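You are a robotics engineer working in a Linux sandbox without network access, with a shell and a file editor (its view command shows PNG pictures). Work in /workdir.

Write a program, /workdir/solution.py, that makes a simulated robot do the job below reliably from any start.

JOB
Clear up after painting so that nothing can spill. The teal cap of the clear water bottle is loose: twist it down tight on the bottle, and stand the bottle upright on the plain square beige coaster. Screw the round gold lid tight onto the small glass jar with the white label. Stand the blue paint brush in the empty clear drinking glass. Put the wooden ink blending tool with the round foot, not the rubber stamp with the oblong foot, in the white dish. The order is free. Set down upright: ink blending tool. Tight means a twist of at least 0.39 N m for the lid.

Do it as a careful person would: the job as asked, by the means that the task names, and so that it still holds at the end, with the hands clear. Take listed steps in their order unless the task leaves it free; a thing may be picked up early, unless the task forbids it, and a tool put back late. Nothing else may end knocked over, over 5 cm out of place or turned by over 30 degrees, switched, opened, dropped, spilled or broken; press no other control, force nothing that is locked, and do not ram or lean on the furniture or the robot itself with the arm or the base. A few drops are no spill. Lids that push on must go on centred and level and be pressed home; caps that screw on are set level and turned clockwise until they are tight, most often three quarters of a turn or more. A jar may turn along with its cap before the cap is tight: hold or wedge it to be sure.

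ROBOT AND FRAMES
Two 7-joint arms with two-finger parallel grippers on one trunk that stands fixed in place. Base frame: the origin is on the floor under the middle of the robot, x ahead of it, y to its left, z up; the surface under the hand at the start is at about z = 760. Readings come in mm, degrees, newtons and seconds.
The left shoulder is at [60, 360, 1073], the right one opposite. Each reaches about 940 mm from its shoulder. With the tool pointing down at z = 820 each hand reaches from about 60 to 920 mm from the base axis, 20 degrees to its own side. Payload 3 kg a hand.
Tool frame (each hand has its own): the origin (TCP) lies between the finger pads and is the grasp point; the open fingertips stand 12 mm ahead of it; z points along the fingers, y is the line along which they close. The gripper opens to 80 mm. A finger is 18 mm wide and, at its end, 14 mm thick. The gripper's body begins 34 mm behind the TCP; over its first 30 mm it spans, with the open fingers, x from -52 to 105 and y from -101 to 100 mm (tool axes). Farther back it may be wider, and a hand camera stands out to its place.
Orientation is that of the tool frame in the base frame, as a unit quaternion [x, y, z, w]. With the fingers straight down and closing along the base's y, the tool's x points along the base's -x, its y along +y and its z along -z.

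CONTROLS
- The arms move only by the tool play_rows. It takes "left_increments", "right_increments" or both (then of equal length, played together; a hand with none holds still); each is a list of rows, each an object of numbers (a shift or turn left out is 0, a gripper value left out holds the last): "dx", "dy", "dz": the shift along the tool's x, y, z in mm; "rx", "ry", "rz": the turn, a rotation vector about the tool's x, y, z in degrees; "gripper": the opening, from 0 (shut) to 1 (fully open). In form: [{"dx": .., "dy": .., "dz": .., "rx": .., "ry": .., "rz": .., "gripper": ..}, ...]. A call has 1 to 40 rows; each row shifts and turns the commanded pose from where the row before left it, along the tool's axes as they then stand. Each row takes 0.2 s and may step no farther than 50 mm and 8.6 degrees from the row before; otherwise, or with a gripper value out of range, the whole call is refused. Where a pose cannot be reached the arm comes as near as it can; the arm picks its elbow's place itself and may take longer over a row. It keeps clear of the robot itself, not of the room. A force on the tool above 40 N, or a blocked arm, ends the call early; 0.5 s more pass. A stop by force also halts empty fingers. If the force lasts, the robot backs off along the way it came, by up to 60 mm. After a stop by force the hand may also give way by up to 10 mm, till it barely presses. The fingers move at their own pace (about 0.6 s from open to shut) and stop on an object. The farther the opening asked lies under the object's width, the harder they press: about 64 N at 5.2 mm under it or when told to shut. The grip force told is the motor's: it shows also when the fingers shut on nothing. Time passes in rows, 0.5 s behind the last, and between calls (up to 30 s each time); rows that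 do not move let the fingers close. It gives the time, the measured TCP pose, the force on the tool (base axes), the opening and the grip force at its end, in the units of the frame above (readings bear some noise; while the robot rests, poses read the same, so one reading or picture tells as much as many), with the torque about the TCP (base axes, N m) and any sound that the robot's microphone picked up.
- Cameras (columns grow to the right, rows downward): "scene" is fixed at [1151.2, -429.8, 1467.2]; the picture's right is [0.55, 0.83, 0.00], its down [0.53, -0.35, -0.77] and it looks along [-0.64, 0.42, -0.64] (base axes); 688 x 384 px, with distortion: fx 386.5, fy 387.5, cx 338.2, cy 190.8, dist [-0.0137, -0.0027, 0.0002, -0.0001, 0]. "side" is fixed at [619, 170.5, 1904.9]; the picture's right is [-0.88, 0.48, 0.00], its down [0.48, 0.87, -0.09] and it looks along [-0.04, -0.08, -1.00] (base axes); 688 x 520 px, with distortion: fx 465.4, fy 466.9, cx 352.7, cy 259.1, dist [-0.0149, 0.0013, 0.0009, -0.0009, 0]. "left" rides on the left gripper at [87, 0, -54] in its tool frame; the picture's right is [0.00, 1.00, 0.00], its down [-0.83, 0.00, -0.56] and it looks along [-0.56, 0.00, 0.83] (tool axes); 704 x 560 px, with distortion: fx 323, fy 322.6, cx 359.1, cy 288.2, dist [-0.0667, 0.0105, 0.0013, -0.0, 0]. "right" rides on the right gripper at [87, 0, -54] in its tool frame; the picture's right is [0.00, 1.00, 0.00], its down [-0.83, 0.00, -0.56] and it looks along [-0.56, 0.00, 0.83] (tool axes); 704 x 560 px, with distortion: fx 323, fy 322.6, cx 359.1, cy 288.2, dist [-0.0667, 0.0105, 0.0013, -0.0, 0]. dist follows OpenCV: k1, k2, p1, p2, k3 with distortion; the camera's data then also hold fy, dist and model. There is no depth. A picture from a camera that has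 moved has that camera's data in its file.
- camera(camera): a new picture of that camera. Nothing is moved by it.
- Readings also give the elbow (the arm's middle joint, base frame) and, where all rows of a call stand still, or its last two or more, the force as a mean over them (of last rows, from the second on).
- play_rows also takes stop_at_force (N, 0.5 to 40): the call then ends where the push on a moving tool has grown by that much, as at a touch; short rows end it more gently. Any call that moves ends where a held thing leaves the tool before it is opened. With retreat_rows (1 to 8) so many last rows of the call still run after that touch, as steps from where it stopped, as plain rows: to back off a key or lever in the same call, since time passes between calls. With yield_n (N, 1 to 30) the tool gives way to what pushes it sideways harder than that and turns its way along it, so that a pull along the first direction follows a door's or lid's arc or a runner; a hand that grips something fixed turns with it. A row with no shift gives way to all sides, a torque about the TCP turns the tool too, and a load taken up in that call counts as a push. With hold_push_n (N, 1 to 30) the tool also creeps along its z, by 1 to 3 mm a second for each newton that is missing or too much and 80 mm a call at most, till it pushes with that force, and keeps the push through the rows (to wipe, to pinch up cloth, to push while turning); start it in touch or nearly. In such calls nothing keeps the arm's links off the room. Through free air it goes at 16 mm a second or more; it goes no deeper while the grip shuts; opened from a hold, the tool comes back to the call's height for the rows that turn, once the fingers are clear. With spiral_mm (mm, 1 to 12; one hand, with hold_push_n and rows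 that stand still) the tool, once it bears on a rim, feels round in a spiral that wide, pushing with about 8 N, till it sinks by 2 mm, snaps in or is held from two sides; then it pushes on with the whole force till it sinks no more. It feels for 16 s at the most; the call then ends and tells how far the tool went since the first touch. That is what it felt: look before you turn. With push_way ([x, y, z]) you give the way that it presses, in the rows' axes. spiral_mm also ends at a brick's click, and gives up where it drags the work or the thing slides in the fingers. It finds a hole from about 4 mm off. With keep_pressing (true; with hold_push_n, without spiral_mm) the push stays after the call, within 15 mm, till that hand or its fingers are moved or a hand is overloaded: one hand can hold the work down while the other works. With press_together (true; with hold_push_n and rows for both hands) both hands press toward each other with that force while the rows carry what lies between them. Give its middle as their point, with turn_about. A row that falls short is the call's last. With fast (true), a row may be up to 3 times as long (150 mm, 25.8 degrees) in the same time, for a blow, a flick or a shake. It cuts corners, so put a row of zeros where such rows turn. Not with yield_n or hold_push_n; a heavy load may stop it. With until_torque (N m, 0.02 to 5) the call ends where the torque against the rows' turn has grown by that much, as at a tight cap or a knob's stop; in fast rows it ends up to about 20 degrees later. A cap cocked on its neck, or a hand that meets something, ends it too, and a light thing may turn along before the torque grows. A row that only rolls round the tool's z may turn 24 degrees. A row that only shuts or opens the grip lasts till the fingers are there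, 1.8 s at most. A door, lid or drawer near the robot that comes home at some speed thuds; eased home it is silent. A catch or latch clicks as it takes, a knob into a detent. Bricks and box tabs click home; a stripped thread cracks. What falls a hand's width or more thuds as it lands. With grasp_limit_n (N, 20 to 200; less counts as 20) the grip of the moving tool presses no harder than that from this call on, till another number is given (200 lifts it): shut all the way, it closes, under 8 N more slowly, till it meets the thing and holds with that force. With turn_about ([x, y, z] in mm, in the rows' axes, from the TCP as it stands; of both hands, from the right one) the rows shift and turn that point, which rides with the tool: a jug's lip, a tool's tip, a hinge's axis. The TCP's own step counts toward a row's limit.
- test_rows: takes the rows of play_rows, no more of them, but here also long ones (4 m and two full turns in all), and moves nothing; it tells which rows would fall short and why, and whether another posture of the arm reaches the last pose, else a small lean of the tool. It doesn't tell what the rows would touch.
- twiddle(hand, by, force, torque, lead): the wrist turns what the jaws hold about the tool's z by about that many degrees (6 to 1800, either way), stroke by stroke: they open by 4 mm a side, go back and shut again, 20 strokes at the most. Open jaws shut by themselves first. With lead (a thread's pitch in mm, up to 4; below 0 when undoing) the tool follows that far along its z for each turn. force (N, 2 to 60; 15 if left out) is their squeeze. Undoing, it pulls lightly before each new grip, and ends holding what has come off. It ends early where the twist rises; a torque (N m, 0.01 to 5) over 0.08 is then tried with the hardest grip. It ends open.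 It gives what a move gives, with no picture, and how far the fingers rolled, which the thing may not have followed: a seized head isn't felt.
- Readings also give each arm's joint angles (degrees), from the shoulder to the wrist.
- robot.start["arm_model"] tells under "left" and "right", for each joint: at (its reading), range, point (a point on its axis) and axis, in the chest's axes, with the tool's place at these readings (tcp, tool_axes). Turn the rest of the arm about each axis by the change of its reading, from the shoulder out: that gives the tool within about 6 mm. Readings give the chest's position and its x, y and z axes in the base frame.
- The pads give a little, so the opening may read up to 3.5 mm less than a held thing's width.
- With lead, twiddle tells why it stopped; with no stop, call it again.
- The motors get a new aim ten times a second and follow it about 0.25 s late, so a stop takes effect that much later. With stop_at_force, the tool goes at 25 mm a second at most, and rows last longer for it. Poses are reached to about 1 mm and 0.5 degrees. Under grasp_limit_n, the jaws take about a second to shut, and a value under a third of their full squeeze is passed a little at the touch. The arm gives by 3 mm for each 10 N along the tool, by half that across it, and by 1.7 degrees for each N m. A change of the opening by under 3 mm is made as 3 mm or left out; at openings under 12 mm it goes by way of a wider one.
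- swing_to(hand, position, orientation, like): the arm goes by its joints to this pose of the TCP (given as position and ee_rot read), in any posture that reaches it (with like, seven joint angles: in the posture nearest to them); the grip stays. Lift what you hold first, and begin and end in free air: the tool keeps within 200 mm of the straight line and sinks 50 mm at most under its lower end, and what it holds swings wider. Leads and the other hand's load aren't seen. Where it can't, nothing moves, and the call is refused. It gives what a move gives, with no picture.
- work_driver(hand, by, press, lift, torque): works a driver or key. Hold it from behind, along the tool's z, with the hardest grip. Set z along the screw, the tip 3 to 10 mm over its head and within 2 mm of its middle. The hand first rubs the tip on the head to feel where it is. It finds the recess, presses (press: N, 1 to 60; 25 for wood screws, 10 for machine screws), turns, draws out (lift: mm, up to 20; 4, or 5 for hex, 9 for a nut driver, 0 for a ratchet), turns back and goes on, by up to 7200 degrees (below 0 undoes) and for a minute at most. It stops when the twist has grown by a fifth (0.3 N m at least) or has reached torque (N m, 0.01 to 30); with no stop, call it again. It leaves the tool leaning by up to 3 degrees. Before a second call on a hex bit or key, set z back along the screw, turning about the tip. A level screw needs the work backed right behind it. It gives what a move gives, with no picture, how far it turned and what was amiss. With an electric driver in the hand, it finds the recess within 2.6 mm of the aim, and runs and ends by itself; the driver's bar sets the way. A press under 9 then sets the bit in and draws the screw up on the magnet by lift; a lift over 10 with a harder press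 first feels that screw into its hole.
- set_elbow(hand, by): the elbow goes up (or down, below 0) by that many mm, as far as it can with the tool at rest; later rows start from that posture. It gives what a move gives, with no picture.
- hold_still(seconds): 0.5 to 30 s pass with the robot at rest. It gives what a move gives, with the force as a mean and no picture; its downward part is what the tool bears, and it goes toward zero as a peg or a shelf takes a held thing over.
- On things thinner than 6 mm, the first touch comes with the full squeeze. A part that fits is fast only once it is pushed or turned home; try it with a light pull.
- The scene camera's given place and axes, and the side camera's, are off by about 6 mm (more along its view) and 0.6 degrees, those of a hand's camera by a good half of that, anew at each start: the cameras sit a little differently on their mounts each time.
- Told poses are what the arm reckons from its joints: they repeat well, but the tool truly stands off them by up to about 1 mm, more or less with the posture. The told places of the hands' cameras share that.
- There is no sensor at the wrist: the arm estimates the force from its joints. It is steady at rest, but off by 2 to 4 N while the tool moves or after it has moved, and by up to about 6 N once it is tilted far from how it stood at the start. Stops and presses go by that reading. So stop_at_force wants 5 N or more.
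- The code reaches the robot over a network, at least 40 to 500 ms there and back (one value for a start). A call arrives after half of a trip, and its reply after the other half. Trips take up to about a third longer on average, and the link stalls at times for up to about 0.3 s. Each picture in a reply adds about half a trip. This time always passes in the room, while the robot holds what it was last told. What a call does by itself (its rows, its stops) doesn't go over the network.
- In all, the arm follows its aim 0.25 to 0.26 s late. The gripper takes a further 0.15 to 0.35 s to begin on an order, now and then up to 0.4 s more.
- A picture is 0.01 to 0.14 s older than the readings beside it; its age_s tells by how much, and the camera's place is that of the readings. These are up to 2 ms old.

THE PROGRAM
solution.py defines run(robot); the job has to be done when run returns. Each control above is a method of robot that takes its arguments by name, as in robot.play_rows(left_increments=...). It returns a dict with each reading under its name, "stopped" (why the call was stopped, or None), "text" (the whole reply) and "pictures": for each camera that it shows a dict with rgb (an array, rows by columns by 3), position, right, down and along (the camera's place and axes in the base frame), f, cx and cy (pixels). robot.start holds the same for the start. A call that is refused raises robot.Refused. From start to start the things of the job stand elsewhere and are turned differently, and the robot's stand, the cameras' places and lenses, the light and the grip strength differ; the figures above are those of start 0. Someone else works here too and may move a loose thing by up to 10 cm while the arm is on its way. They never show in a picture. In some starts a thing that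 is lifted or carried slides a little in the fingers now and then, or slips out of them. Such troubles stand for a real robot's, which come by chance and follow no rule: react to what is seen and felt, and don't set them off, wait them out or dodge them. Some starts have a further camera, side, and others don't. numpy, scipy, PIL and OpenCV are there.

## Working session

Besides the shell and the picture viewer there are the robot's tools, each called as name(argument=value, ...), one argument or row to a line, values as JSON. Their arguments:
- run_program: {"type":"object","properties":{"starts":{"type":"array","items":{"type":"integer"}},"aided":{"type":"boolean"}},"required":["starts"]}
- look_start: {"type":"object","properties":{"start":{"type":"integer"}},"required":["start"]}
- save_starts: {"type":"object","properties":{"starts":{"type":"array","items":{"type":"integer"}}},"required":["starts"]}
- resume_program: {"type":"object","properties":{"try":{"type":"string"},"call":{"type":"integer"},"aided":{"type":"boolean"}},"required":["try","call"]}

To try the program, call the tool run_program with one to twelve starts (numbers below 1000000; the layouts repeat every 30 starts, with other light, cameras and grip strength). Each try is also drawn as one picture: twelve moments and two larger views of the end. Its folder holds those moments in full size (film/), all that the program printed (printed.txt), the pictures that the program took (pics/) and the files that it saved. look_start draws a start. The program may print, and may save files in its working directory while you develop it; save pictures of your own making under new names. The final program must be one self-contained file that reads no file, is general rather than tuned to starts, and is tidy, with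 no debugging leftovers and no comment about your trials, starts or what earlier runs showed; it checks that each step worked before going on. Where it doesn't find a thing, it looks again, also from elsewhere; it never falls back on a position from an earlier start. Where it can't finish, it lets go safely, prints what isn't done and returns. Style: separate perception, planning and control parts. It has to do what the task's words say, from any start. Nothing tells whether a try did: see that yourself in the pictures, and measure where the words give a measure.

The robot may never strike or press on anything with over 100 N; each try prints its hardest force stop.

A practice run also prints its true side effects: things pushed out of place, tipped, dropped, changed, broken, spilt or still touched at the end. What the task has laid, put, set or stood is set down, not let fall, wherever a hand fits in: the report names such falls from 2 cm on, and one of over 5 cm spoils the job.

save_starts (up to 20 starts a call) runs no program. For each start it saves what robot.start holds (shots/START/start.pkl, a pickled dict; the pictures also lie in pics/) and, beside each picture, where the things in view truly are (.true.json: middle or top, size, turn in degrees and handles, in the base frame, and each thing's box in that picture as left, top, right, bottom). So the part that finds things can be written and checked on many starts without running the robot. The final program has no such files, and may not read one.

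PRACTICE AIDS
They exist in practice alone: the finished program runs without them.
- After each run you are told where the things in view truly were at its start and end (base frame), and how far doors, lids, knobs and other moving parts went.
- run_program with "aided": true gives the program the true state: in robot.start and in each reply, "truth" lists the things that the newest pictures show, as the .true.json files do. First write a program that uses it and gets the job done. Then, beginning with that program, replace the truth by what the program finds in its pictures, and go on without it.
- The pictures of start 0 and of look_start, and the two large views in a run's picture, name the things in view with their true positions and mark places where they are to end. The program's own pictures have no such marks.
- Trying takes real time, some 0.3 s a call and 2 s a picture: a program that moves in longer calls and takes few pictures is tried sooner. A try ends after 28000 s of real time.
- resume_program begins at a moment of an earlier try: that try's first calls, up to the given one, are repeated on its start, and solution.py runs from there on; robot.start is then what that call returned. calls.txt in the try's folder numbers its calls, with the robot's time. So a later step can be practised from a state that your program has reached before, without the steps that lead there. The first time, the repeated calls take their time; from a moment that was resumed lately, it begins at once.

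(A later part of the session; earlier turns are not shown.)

```bash
cd /workdir; cat src/d_control.py
```

```text
# ======================================================================================
# Control
# ======================================================================================

# The most that one row may shift (mm) and turn (degrees).
BRISK, STEADY, LADEN, SLOW, CREEP = (45.0, 8.0), (22.0, 6.0), (15.0, 6.0), (5.0, 4.0), (1.5, 3.0)
TOUCH_N, PRESS_N, FULL_GRIP_N = 7.0, 12.0, 200.0
HOLD_N = {"bottle": 45.0, "closed jar": 60.0}
FIRM_NM, FIRM_STEPS, HARD_NM, TWIST_STEP = 0.52, 7, 1.2, 3.5
SAME_PLACE = 12.0
MOST_ATTEMPTS, MOST_STEPS = 6, 40

PARK = {"left": (330, 600, 1120, 180, 0), "right": (330, -600, 1120, 180, 0)}
VIEWPOINTS = [{"right": (630, y, 1125, 180, 15), "left": (630, y + 500, 1125, 180, 15)} for y in (-380, -210, -40)]
MORE_VIEWPOINTS = [{"right": (x, y, 1060, 180, 5), "left": (x, y + 560, 1060, 180, 5)}
                   for y in (-450, -250, -50) for x in (540, 700)]


class Trouble(Exception):
    """A step has not worked, so the table has to be looked at anew."""


def required(plan, complaint):
    if plan is None:
        raise Trouble(complaint)
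    return plan


class Hands:
    """The robot's controls and readings, in terms of poses."""

    def __init__(self, robot):
        self.robot, self.readings = robot, dict(robot.start)
        self.turns, self.failures = dict.fromkeys(HANDS, 180.0), []

    def axes(self, hand):
        return Rotation.from_quat(self.readings[f"{hand}_ee_rot"]).as_matrix()

    def pose(self, hand):
        axes = self.axes(hand)
        turn, lean = np.degrees([np.arctan2(axes[0, 1], -axes[1, 1]), np.arctan2(axes[2, 0], -axes[2, 2])])
        turn += 360 * round((self.turns[hand] - turn) / 360)
        return np.array([*self.readings[f"{hand}_position"], turn, lean])

    def opening(self, hand):
        return self.readings[f"{hand}_opening"]

    def twist(self, hand):
        """The clockwise torque that this hand puts on what the other one holds."""
        return (self.readings[f"{hand}_wrist_torque"][2] - self.readings[f"{OTHER[hand]}_wrist_torque"][2]) / 2

    def view(self, hand):
        self.readings.update(self.robot.camera(camera=hand))
        return View(hand, self.readings["pictures"][hand], self.pose(hand)[:3], self.axes(hand), self.opening(hand))

    def play(self, rows, **options):
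        """Play each hand's rows; tells why they were stopped, or None."""
        try:
            self.readings.update(self.robot.play_rows(
                **{f"{hand}_increments": own for hand, own in rows.items()}, **options))
        except self.robot.Refused as refusal:
            raise Trouble(f"a move was refused: {refusal}") from refusal
        return self.readings["stopped"]

    def _rows(self, hand, stations):
        places = np.vstack([self.pose(hand)[:3], stations[:, :3]])
        axes = np.concatenate([[self.axes(hand)], tool_axes(stations)])
        shifts = np.einsum("ni,nij->nj", np.diff(places, axis=0), axes[:-1])
        turns = Rotation.from_matrix(axes[:-1].transpose(0, 2, 1) @ axes[1:]).as_rotvec(degrees=True)
        return [dict(zip(("dx", "dy", "dz", "rx", "ry", "rz"), row)) for row in np.hstack([shifts, turns]).tolist()]

    def follow(self, ways, pace, openings=None, **options):
        """Lead each hand through its poses, easing in and out; tells why it was stopped, or None."""
        ways = {hand: np.vstack([self.pose(hand), way]) for hand, way in ways.items()}
        marks = {}
        for hand, way in ways.items():
            steps = np.diff(way, axis=0, prepend=way[:1])
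            marks[hand] = np.cumsum(np.maximum(np.linalg.norm(steps[:, :3], axis=1) / pace[0],
                                               np.linalg.norm(steps[:, 3:], axis=1) / pace[1]) + 1e-6)
        count = int(max(own[-1] for own in marks.values())) + 3
        speeds = np.minimum(np.arange(1, count + 1), np.arange(count, 0, -1)).clip(0, 3)
        for shares in np.array_split(np.cumsum(speeds) / speeds.sum(), (count + 39) // 40):
            rows = {}
            for hand, way in ways.items():
                stations = np.stack([np.interp(shares * marks[hand][-1], marks[hand], part) for part in way.T], 1)
                rows[hand] = self._rows(hand, stations)
                self.turns[hand] = (stations[0, 3] + stations[-1, 3]) / 2
            for hand, opening in (openings or {}).items():
                rows[hand][0]["gripper"] = opening / 80
            if self.play(rows, **options):
                break
        return self.readings["stopped"]

    def move_all(self, ways, pace=BRISK, openings=None):
        """Go through free air, and make sure of arriving."""
        for _ in range(2):
            stopped = self.follow(ways, pace, openings)
            ways = {hand: np.atleast_2d(way)[-1] for hand, way in ways.items()}
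            missed = [(hand, end) for hand, end in ways.items() if np.abs(self.pose(hand) - end).max() > 6]
            if stopped or not missed:
                break
        self.failures += missed
        if stopped or missed:
            raise Trouble(f"a move was stopped: {stopped}" if stopped else "a pose was not reached")

    def move(self, hand, way, pace=BRISK):
        self.move_all({hand: way}, pace)

    def rise(self, hand, pace=BRISK):
        pose = self.pose(hand)
        if pose[2] < safe_height(pose) - 8:
            self.move(hand, at_height(pose, safe_height(pose)), pace)

    def travel(self, poses, openings):
        """Take empty hands up, across above everything, and straight down to their poses."""
        for hand in poses:
            self.rise(hand)
        over = {hand: at_height(pose, max(pose[2], safe_height(pose))) for hand, pose in poses.items()}
        self.move_all(over, BRISK, openings)
        for hand, pose in poses.items():
            if pose[2] < over[hand][2]:
                self.approach(hand, pose)

    def straighten(self, hand, joints):
        """Bring the elbow, which wanders as the arm works, back to about these joint angles."""
        with contextlib.suppress(self.robot.Refused):
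            self.readings.update(self.robot.swing_to(
                hand=hand, position=self.readings[f"{hand}_position"],
                orientation=self.readings[f"{hand}_ee_rot"], like=np.degrees(joints).tolist()))

    def approach(self, hand, pose, *by_way_of):
        """Go the last stretch to a pose gently, giving up at a touch."""
        for _ in range(4):
            before = self.pose(hand)[:3]
            ahead = [station for station in by_way_of if station[2] < before[2]]
            self.follow({hand: [*ahead, pose]}, SLOW, stop_at_force=TOUCH_N)
            left, gone = (np.linalg.norm(self.pose(hand)[:3] - place) for place in (pose[:3], before))
            if left < 1.8 or gone < 1.5:
                break
        if left > 3.0:
            self.failures.append((hand, pose))
            raise Trouble("something is in the hand's way")

    def feel_down(self, hand, pose):
        """Sink till the hand or its load touches; tells how far above the pose that is."""
        for _ in range(3):
            before = self.pose(hand)[2]
            touched = self.follow({hand: shifted(pose, -7 * UP)}, CREEP, stop_at_force=TOUCH_N)
            height = self.pose(hand)[2]
            if not touched or height < pose[2] + 2 or before - height < 1:
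                break
        return height - pose[2]

    def set_opening(self, hand, opening):
        """Open or narrow the empty hand; a grip is first eased, so that the thing stays where it is."""
        now = self.opening(hand)
        easing = [{"gripper": min(now + 5, 80) / 80}, {}] if self.readings[f"{hand}_grasp_force"] > 5 else []
        if abs(now - opening) > 3:
            self.play({hand: easing + [{"gripper": opening / 80}]})

    def squeeze(self, hand, width, force):
        """Shut the fingers on something that should be this wide."""
        self.play({hand: [{"gripper": 0.0}, {}, {}]}, grasp_limit_n=force)
        if not self.holds(hand, width):
            raise Trouble(f"the fingers shut to {self.opening(hand):.0f} mm instead of {width:.0f}")

    def holds(self, hand, width):
        return -5.0 < self.opening(hand) - width < 3.5


# What a hand carries: its name and width, the pose it was taken at and, in the
# tool frame, balls that have to keep clear of things and points on its outline.
Load = namedtuple("Load", "name width grasp balls outline")


class Worker:
    """Looks, takes, carries and sets down, and keeps the scene up to date."""

    def __init__(self, robot):
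        start = robot.start
        self.hands = Hands(robot)
        self.arms = {hand: Arm(start["arm_model"][hand], start["chest position"], start["chest axes"])
                     for hand in HANDS}
        self.cameras, self.loads, self.scene = {}, {}, None

    def _views_from(self, viewpoints):
        views = {hand: [] for hand in HANDS}
        for poses in viewpoints:
            self.hands.travel(poses, dict.fromkeys(HANDS, 80))
            for hand in HANDS:
                views[hand].append(self.hands.view(hand))
        if not self.cameras:
            self.cameras = {hand: (camera_mount(own), table_colour(own)) for hand, own in views.items()}
        return [view.developed(*self.cameras[hand]) for hand, own in views.items() for view in own]

    def survey(self):
        """Look the table over, and again from elsewhere if a thing is missing."""
        earlier = self.scene.things if self.scene else {}
        views = self._views_from(VIEWPOINTS)
        things = find_all(views, earlier)
        if missing(things):
            views += self._views_from(MORE_VIEWPOINTS)
            things = find_all(views, earlier)
        self.scene = Scene(self.arms, self.hands.failures, things, *table_map(views))
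        for hand, arm in self.arms.items():
            self.hands.straighten(hand, arm.solve(self.hands.pose(hand)[None])[0][0])

    def view(self, hand):
        return self.hands.view(hand).developed(*self.cameras[hand])

    def look_at(self, hand, name, within=20.0):
        """Find a thing anew with this hand's camera; tells how far it is from where it was, or None."""
        view, before = self.view(hand), self.scene.things[name]
        if hand in self.loads:
            view = view.without([view.tcp + self.loads[hand].outline @ view.axes.T])
        now = find(name, [view.over(self.scene.support(name))], before, within)
        if now is None:
            return None
        self.scene.things[name] = now
        return np.array([now.x - before.x, now.y - before.y, 0.0])

    def confirm(self, hand, name):
        """As look_at, for a thing that has to be about where it was."""
        shift = self.look_at(hand, name)
        if shift is None or np.linalg.norm(shift) > SAME_PLACE:
            raise Trouble(f"the {name} is no longer seen where it was")
        return shift

    def hover(self, hand, name, grasp):
        """Bring the hand over a grasp and look; tells how far the thing is from where it was."""
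        self.hands.travel({hand: shifted(grasp, HOVER * UP), OTHER[hand]: PARK[OTHER[hand]]},
                          {hand: max(GRIPS[name].opening, 46)})
        return self.confirm(hand, name)

    def grasp(self, hand, name, grasp):
        """Shut the hand on a round thing from above."""
        grasp = shifted(grasp, self.hover(hand, name, grasp))
        self.hands.approach(hand, grasp, shifted(grasp, 32 * UP))
        self.hands.squeeze(hand, GRIPS[name].width, GRIPS[name].force)

    def take(self, hand, name, grasp):
        self.grasp(hand, name, grasp)
        grip, axes = GRIPS[name], self.hands.axes(hand)
        outline = [circle(radius + 3, level - grip.height, 16)[0]
                   for _, _, radius, top in SOLIDS[name] for level in (-3, top)]
        underside = np.pad(circle(grip.foot, -grip.height, 12)[0] @ axes, ((0, 0), (0, 1)))
        self.loads[hand] = Load(name, grip.width, self.hands.pose(hand), underside, np.vstack(outline) @ axes)

    def take_lying(self, hand, name, grasp):
        """Pinch a lying thing; gives its axis in the hand."""
        hands, grip, before = self.hands, GRIPS[name], self.scene.things[name]
        self.hover(hand, name, grasp)
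        now = self.scene.things[name]
        along = (grasp[:2] - before[:2]) @ heading(before.yaw)[:2]
        turned = (now.yaw - before.yaw + 180) % 360 - 180
        if abs(turned) > 15:
            raise Trouble(f"the {name} has been turned")
        grasp = shifted(grasp, turn=turned)
        grasp[:2] = now[:2] + along * heading(now.yaw)[:2]
        hands.set_opening(hand, grip.opening)
        hands.approach(hand, grasp, shifted(grasp, 40 * UP))
        hands.squeeze(hand, grip.width, grip.force)
        held = axis_in_hand(self.scene, name, hands.pose(hand))
        line = held.foot + np.linspace(0, -2 * LYING[name].foot[0], 21)[:, None] * held.way
        outline = line[:, None] + combinations((0,), (-1, 1), (-1, 1)) * (grip.foot + 4)
        self.loads[hand] = Load(name, grip.width, hands.pose(hand), np.insert(line, 3, grip.foot, axis=1),
                                outline.reshape(-1, 3))
        return held

    def check_load(self, hand):
        load = self.loads[hand]
        if not self.hands.holds(hand, load.width):
            raise Trouble(f"the {load.name} has slipped")

    def carry(self, hand, pose, end_height=0.0):
        """Carry the load, low over the table, to above a pose."""
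        load = self.loads[hand]
        way = self.scene.low_way(hand, self.hands.pose(hand), pose, load.name, load.balls)
        self.hands.move(hand, shifted(self.hands.pose(hand), 12 * UP), SLOW)
        self.check_load(hand)
        if way[0, 2] > self.hands.pose(hand)[2] + 10:
            self.hands.move(hand, way[0], STEADY)
        self.hands.move(hand, [*way, at_height(pose, max(way[-1, 2], pose[2], TABLE + end_height))], LADEN)
        self.check_load(hand)

    def carry_to(self, hand, target, plan, looking_height):
        """Carry the load over a target, following that if it was moved; gives the pose to set it down at."""
        for _ in range(3):
            pose = required(plan(), f"there is no room for the hand at the {target}")
            self.carry(hand, pose, looking_height)
            shift = self.look_at(hand, target)
            if shift is not None and np.linalg.norm(shift) < SAME_PLACE:
                return shifted(pose, shift)
            if shift is None and self.look_at(hand, target, 125.0) is None:
                self.hands.rise(hand, STEADY)
                required(self.look_at(hand, target, 125.0), f"the {target} is no longer seen")
        raise Trouble(f"the {target} does not stay in its place")

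    def lower(self, hand, pose):
        """Lower the load till it touches; tells how far above the pose that is."""
        way = [at_height(pose, self.hands.pose(hand)[2]), shifted(pose, 10 * UP)]
        self.hands.follow({hand: way}, SLOW, stop_at_force=TOUCH_N)
        return self.hands.feel_down(hand, pose)

    def set_down(self, hand, pose):
        """Lower the load till it stands, let go and rise."""
        name, taken_at = self.loads[hand].name, self.loads[hand].grasp
        if self.lower(hand, pose) > 18 and apart(pose, taken_at) > 5:
            raise Trouble(f"the {name} has met something on its way down")
        self.hands.set_opening(hand, GRIPS[name].opening)
        del self.loads[hand]
        self.scene.things[name] = Sighting(*pose[:2], 0.0, 1.0)
        self.hands.move(hand, shifted(self.hands.pose(hand), 35 * UP), STEADY)

    def shift(self, name, place, spin=0.0):
        """Take a round thing to a bare place, turning it by about `spin`; tells by how much it did turn."""
        hand, grasp = required(plan_transfer(self.scene, name, place, spin=spin), f"the {name} cannot be moved")
        self.take(hand, name, grasp)
        pose = plan_pose(self.scene, hand, name, place, 0.0, grasp[4], grasp[3] + spin)[0]
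        self.carry(hand, pose)
        self.set_down(hand, pose)
        return pose[3] - grasp[3]

    def stand_on(self, name, target):
        """Stand a round thing in the middle of a target, by way of the other hand if need be."""
        scene, support = self.scene, SUPPORT[target]
        if not plan_transfer(scene, name, scene.things[target], support):
            self.shift(name, required(plan_relay(scene, name, 45.0), f"there is no room to pass the {name} on"))
        hand, grasp = required(plan_transfer(scene, name, scene.things[target], support),
                               f"no hand can take the {name} to the {target}")

        def plan():
            pose, merit = plan_pose(scene, hand, name, scene.things[target], support, grasp[4], grasp[3])
            return pose if np.isfinite(merit) else None

        self.take(hand, name, grasp)
        self.set_down(hand, self.carry_to(hand, target, plan, 130.0))

    def stand_up(self, name):
        """If the thing has fallen over, stand it on the table again."""
        fallen = f"fallen {name}"
        if fallen in self.scene.things:
            hand, grasp, pose = required(plan_righting(self.scene, fallen), f"no hand can stand the {name} up")
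            self.take_lying(hand, fallen, grasp)
            self.carry(hand, pose)
            self.set_down(hand, pose)
            raise Trouble(f"the {name} had to be stood up")

    def let_go(self):
        """Put back what a hand still carries, and get both hands clear."""
        for hand in HANDS:
            load = self.loads.pop(hand, None)
            if load:
                self.hands.play({hand: [{}] * 3})
            if load and self.hands.opening(hand) > 3:
                self.loads[hand] = load._replace(width=self.hands.opening(hand))
                if apart(self.hands.pose(hand), load.grasp) > 5:
                    self.carry(hand, load.grasp)
                self.set_down(hand, load.grasp)
            if self.hands.readings[f"{hand}_grasp_force"] > 5:
                self.hands.set_opening(hand, min(self.hands.opening(hand) + 16, 80))
            self.hands.rise(hand)


class Job(Worker):
    """The four tasks."""

    def __init__(self, robot):
        super().__init__(robot)
        self.run_down, self.tight = set(), set()
        self.jar_home, self.jar_spin = None, 0.0

    def open_tasks(self):
        """What is still to do, by the latest look: descriptions, each with the step that does it."""
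        things = self.scene.things

        def within(name, place, distance):
            return name in things and place is not None and apart(things[name], place) < distance

        tasks = (
            ("the ink blending tool does not stand in the dish", self.put_tool_away,
             within("tool", things.get("dish"), 28)),
            ("the bottle's cap is not tight", self.close_bottle, "bottle" in self.tight),
            ("the bottle does not stand on the coaster", self.put_bottle_away,
             within("bottle", things.get("coaster"), 14)),
            ("the gold lid is not tight on the jar", self.close_jar, "closed jar" in self.tight & things.keys()),
            ("the jar is not back in its place", self.put_jar_back, self.jar_home is None),
            ("the brush does not stand in the glass", self.put_brush_away, "standing brush" in things))
        return {description: step for description, step, done in tasks if not done}

    def expect(self, *names):
        """Make sure that these things are there, and have not fallen over."""
        for name in names:
            self.stand_up(name)
            required(self.scene.things.get(name), f"the {name} is not found")

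    def put_tool_away(self):
        self.expect("tool", "dish")
        self.stand_on("tool", "dish")

    def put_bottle_away(self):
        self.expect("bottle", "coaster")
        if "bottle" not in self.run_down:
            raise Trouble("the bottle cannot be lifted by its loose cap")
        self.stand_on("bottle", "coaster")

    def close_bottle(self):
        self.expect("bottle")
        scene = self.scene
        if "bottle" not in self.run_down:
            hand, first, angle = required(plan_cap_roll(scene), "there is no room for a hand over the bottle")
            self.grasp(hand, "bottle", first)
            self.roll_down(hand, "bottle", angle)
        if plan_hold(scene, "bottle").merit < 0:
            coaster = scene.things.get("coaster")
            if coaster and plan_holds(scene, "bottle", [coaster[:2]], SUPPORT["coaster"])[0].merit >= 0:
                self.stand_on("bottle", "coaster")
            else:
                self.shift("bottle", required(plan_workplace(scene, "bottle"), "there is no room to hold the bottle"))
        self.tighten("bottle")
        if "coaster" in scene.things and not scene.support("bottle"):
            self.put_bottle_away()

    def close_jar(self):
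        scene = self.scene
        if "closed jar" not in scene.things:
            self.tight.discard("closed jar")
            self.put_lid_on()
        if plan_hold(scene, "closed jar").merit < 0:
            spot = required(plan_workplace(scene, "closed jar"), "there is no room to hold the jar")
            self.jar_home = self.jar_home or scene.things["closed jar"]
            self.jar_spin += self.shift("closed jar", spot)
        self.tighten("closed jar")
        if self.jar_home:
            self.put_jar_back()

    def put_jar_back(self):
        self.expect("closed jar")
        if apart(self.scene.things["closed jar"], self.jar_home) > SAME_PLACE:
            self.jar_spin += self.shift("closed jar", self.jar_home, -self.jar_spin)
        self.jar_home = None

    def put_lid_on(self):
        self.expect("lid", "jar")
        scene, hands = self.scene, self.hands
        hand, grasp = required(plan_lid(scene), "no hand can take the lid to the jar")
        self.take(hand, "lid", grasp)
        underside = np.array([*scene.things["lid"][:2], TABLE + scene.support("lid")]) - hands.pose(hand)[:3]
        underside = underside @ hands.axes(hand) * (1, 0, 1)

        def roll():
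            return plan_roll(scene, hand, "lid", scene.things["jar"], SUPPORT["jar"] + GRIPS["lid"].height)

        seat = at_height(self.carry_to(hand, "jar", lambda: roll()[0], 150.0), TABLE + SUPPORT["jar"])
        sag = lid_sag(self.view(hand), hands.pose(hand)[:3] + hands.axes(hand) @ underside)
        self.seat_lid(hand, shifted(seat, sag * UP - tool_axes(seat) @ underside))
        del self.loads[hand]
        self.roll_down(hand, "closed jar", roll()[1])
        del scene.things["lid"], scene.things["jar"]

    def seat_lid(self, hand, seat):
        """Hook the lid over the neck. It is on if it sinks below the rim, or else if the jar rises with it."""
        hands = self.hands
        for way in plan_hooking(self.scene, hand, seat):
            hands.move(hand, shifted(way[0], 8 * UP), STEADY)
            hands.move(hand, way[0], SLOW)
            hands.follow({hand: way[1:]}, CREEP, stop_at_force=10)
            sunk = abs(hands.feel_down(hand, seat)) < LID_DEPTH / 2
            self.check_load(hand)
            if sunk:
                return
            hands.move(hand, shifted(seat, 55 * UP), SLOW)
            if self.look_at(hand, "jar") is None and self.lower(hand, seat) > -LID_DEPTH / 2:
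                return
        raise Trouble("the lid does not sink onto the jar")

    def roll_down(self, hand, name, angle):
        """Run the gripped cap down its thread while pressing the vessel to the table, and let go."""
        hands = self.hands
        hands.play({hand: [{}] * 8}, hold_push_n=PRESS_N)
        hands.turns[hand] -= angle / 2
        stopped = hands.play({hand: [{"rz": 8.0}] * round(angle / 8)}, hold_push_n=PRESS_N)
        if stopped:
            raise Trouble(f"the cap does not turn: {stopped}")
        hands.play({hand: [{"dz": -0.3 * PRESS_N}]})
        hands.set_opening(hand, GRIPS[name].opening)
        self.run_down.add(name)
        self.scene.things[name] = Sighting(*hands.pose(hand)[:2], 0.0, 1.0)
        hands.move(hand, shifted(hands.pose(hand), 35 * UP), STEADY)

    def tighten(self, name):
        """Hold the vessel from the side with one hand, and twist its cap tight with the other."""
        scene, hands = self.scene, self.hands
        hold = plan_hold(scene, name)
        holder = required(hold.holder, f"there is no room to hold the {name}")
        twister, grip = OTHER[holder], GRIPS[name]
        cap = np.array([*scene.things[name][:2], TABLE + scene.support(name) + grip.height, hold.pose[3], TWIST_LEAN])
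        lookout = required(plan_view(scene, holder, cap[:3], np.array([*cap[:2], SAFE_Z + 8, cap[3], 15])),
                           f"the {name} cannot be looked at")
        hands.travel({holder: lookout, twister: PARK[twister]}, {holder: 80})
        shift = self.confirm(holder, name)
        side, cap = shifted(hold.pose, shift), shifted(cap, shift)
        hands.travel({holder: at_height(backed_off(side, HOLD_APPROACH), safe_height(side))}, {})
        try:
            hands.travel({twister: backed_off(cap, 170), holder: backed_off(side, HOLD_APPROACH)},
                         {twister: grip.opening})
            self.confirm(twister, name)
            hands.approach(holder, side)
            hands.squeeze(holder, 2 * grip.foot, HOLD_N[name])
            across = hands.axes(holder)[:, 1]
            cap = shifted(cap, (hands.pose(holder) - cap)[:3] @ across * across)
            scene.things[name] = Sighting(*cap[:2], 0.0, 1.0)
            hands.move(twister, shifted(cap, 130 * UP), STEADY)
            hands.approach(twister, cap)
            self.twist_tight(twister, name, cap, hold)
        finally:
            hands.set_opening(twister, grip.opening)
            hands.move(twister, at_height(hands.pose(twister), cap[2] + 150), STEADY)
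            hands.move(twister, backed_off(cap, 210))
            hands.set_opening(holder, 80)
            hands.move(holder, at_height(backed_off(side, HOLD_APPROACH), hands.pose(holder)[2] + 5), STEADY)
            hands.travel(PARK, {})

    def twist_tight(self, hand, name, cap, hold):
        """Twist the cap till it has resisted firmly for several steps, or will go no farther."""
        firm = []
        for twist in self.twists(hand, name, cap, hold):
            if twist > FIRM_NM:
                firm.append(twist)
            if twist > HARD_NM or len(firm) >= FIRM_STEPS:
                print(f"The cap of the {name} took a twist of {max(firm):.2f} N m.")
                self.tight.add(name)
                return
        raise Trouble(f"the cap of the {name} does not get tight")

    def twists(self, hand, name, cap, hold):
        """Turn the cap grip by grip, in small steps once it resists; yields the torque after each step."""
        hands = self.hands
        first, last = (shifted(cap, turn=turn - cap[3]) for turn in (hold.first, hold.last))
        for _ in range(int(400 / (hold.first - hold.last))):
            hands.set_opening(hand, GRIPS[name].opening)
            hands.move(hand, first, STEADY)
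            slack = hands.twist(hand)
            hands.squeeze(hand, GRIPS[name].width, FULL_GRIP_N)
            hands.follow({hand: last}, (5.0, 3.0), until_torque=0.35)
            yield hands.twist(hand) - slack
            for _ in range(round((hands.pose(hand)[3] - hold.last) / TWIST_STEP)):
                hands.follow({hand: shifted(hands.pose(hand), turn=-TWIST_STEP)}, SLOW)
                yield hands.twist(hand) - slack

    def put_brush_away(self):
        self.expect("brush", "glass")
        scene, hands = self.scene, self.hands
        plan = plan_brush(scene)
        if plan is None:
            hand, grasp, lay = required(plan_brush_relay(scene), "no hand can take the brush to the glass")
            self.take_lying(hand, "brush", grasp)
            self.carry(hand, lay)
            self.set_down(hand, lay)
            return
        hand, grasp = plan
        held = self.take_lying(hand, "brush", grasp)
        self.carry_to(hand, "glass", lambda: plan_glass_view(scene, hand, held), 0.0)
        pose, merit = plan_standing(scene, hand, held)
        if not np.isfinite(merit):
            raise Trouble("there is no room for the hand at the glass")
        hands.move(hand, shifted(pose, OVER_GLASS * UP), STEADY)
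        hands.move(hand, shifted(pose, 110 * UP), STEADY)
        self.check_load(hand)
        hands.follow({hand: shifted(pose, 8 * UP)}, SLOW, stop_at_force=TOUCH_N)
        if hands.feel_down(hand, shifted(pose, 4 * UP)) > 40:
            raise Trouble("the brush does not go into the glass")
        hands.set_opening(hand, 50)
        del self.loads[hand]
        hands.move(hand, backed_off(hands.pose(hand), 30), STEADY)
        hands.move(hand, at_height(hands.pose(hand), SAFE_Z + 70))


def run(robot):
    job, attempts = Job(robot), Counter()
    tasks = {"the table could not be looked at": None}
    for _ in range(MOST_STEPS):
        try:
            job.let_go()
            job.survey()
            tasks = job.open_tasks()
            worth_trying = [task for task in tasks if attempts[task] < MOST_ATTEMPTS]
            if not worth_trying:
                break
            task = min(worth_trying, key=lambda task: attempts[task] // 3)
            attempts[task] += 1
            tasks[task]()
        except Trouble as trouble:
            print(f"Looking again, because {trouble}.")
    with contextlib.suppress(Trouble):
        job.let_go()
    for task in tasks:
        print(f"Not done: {task}.")
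    if not tasks:
        print("The job is done.")
```

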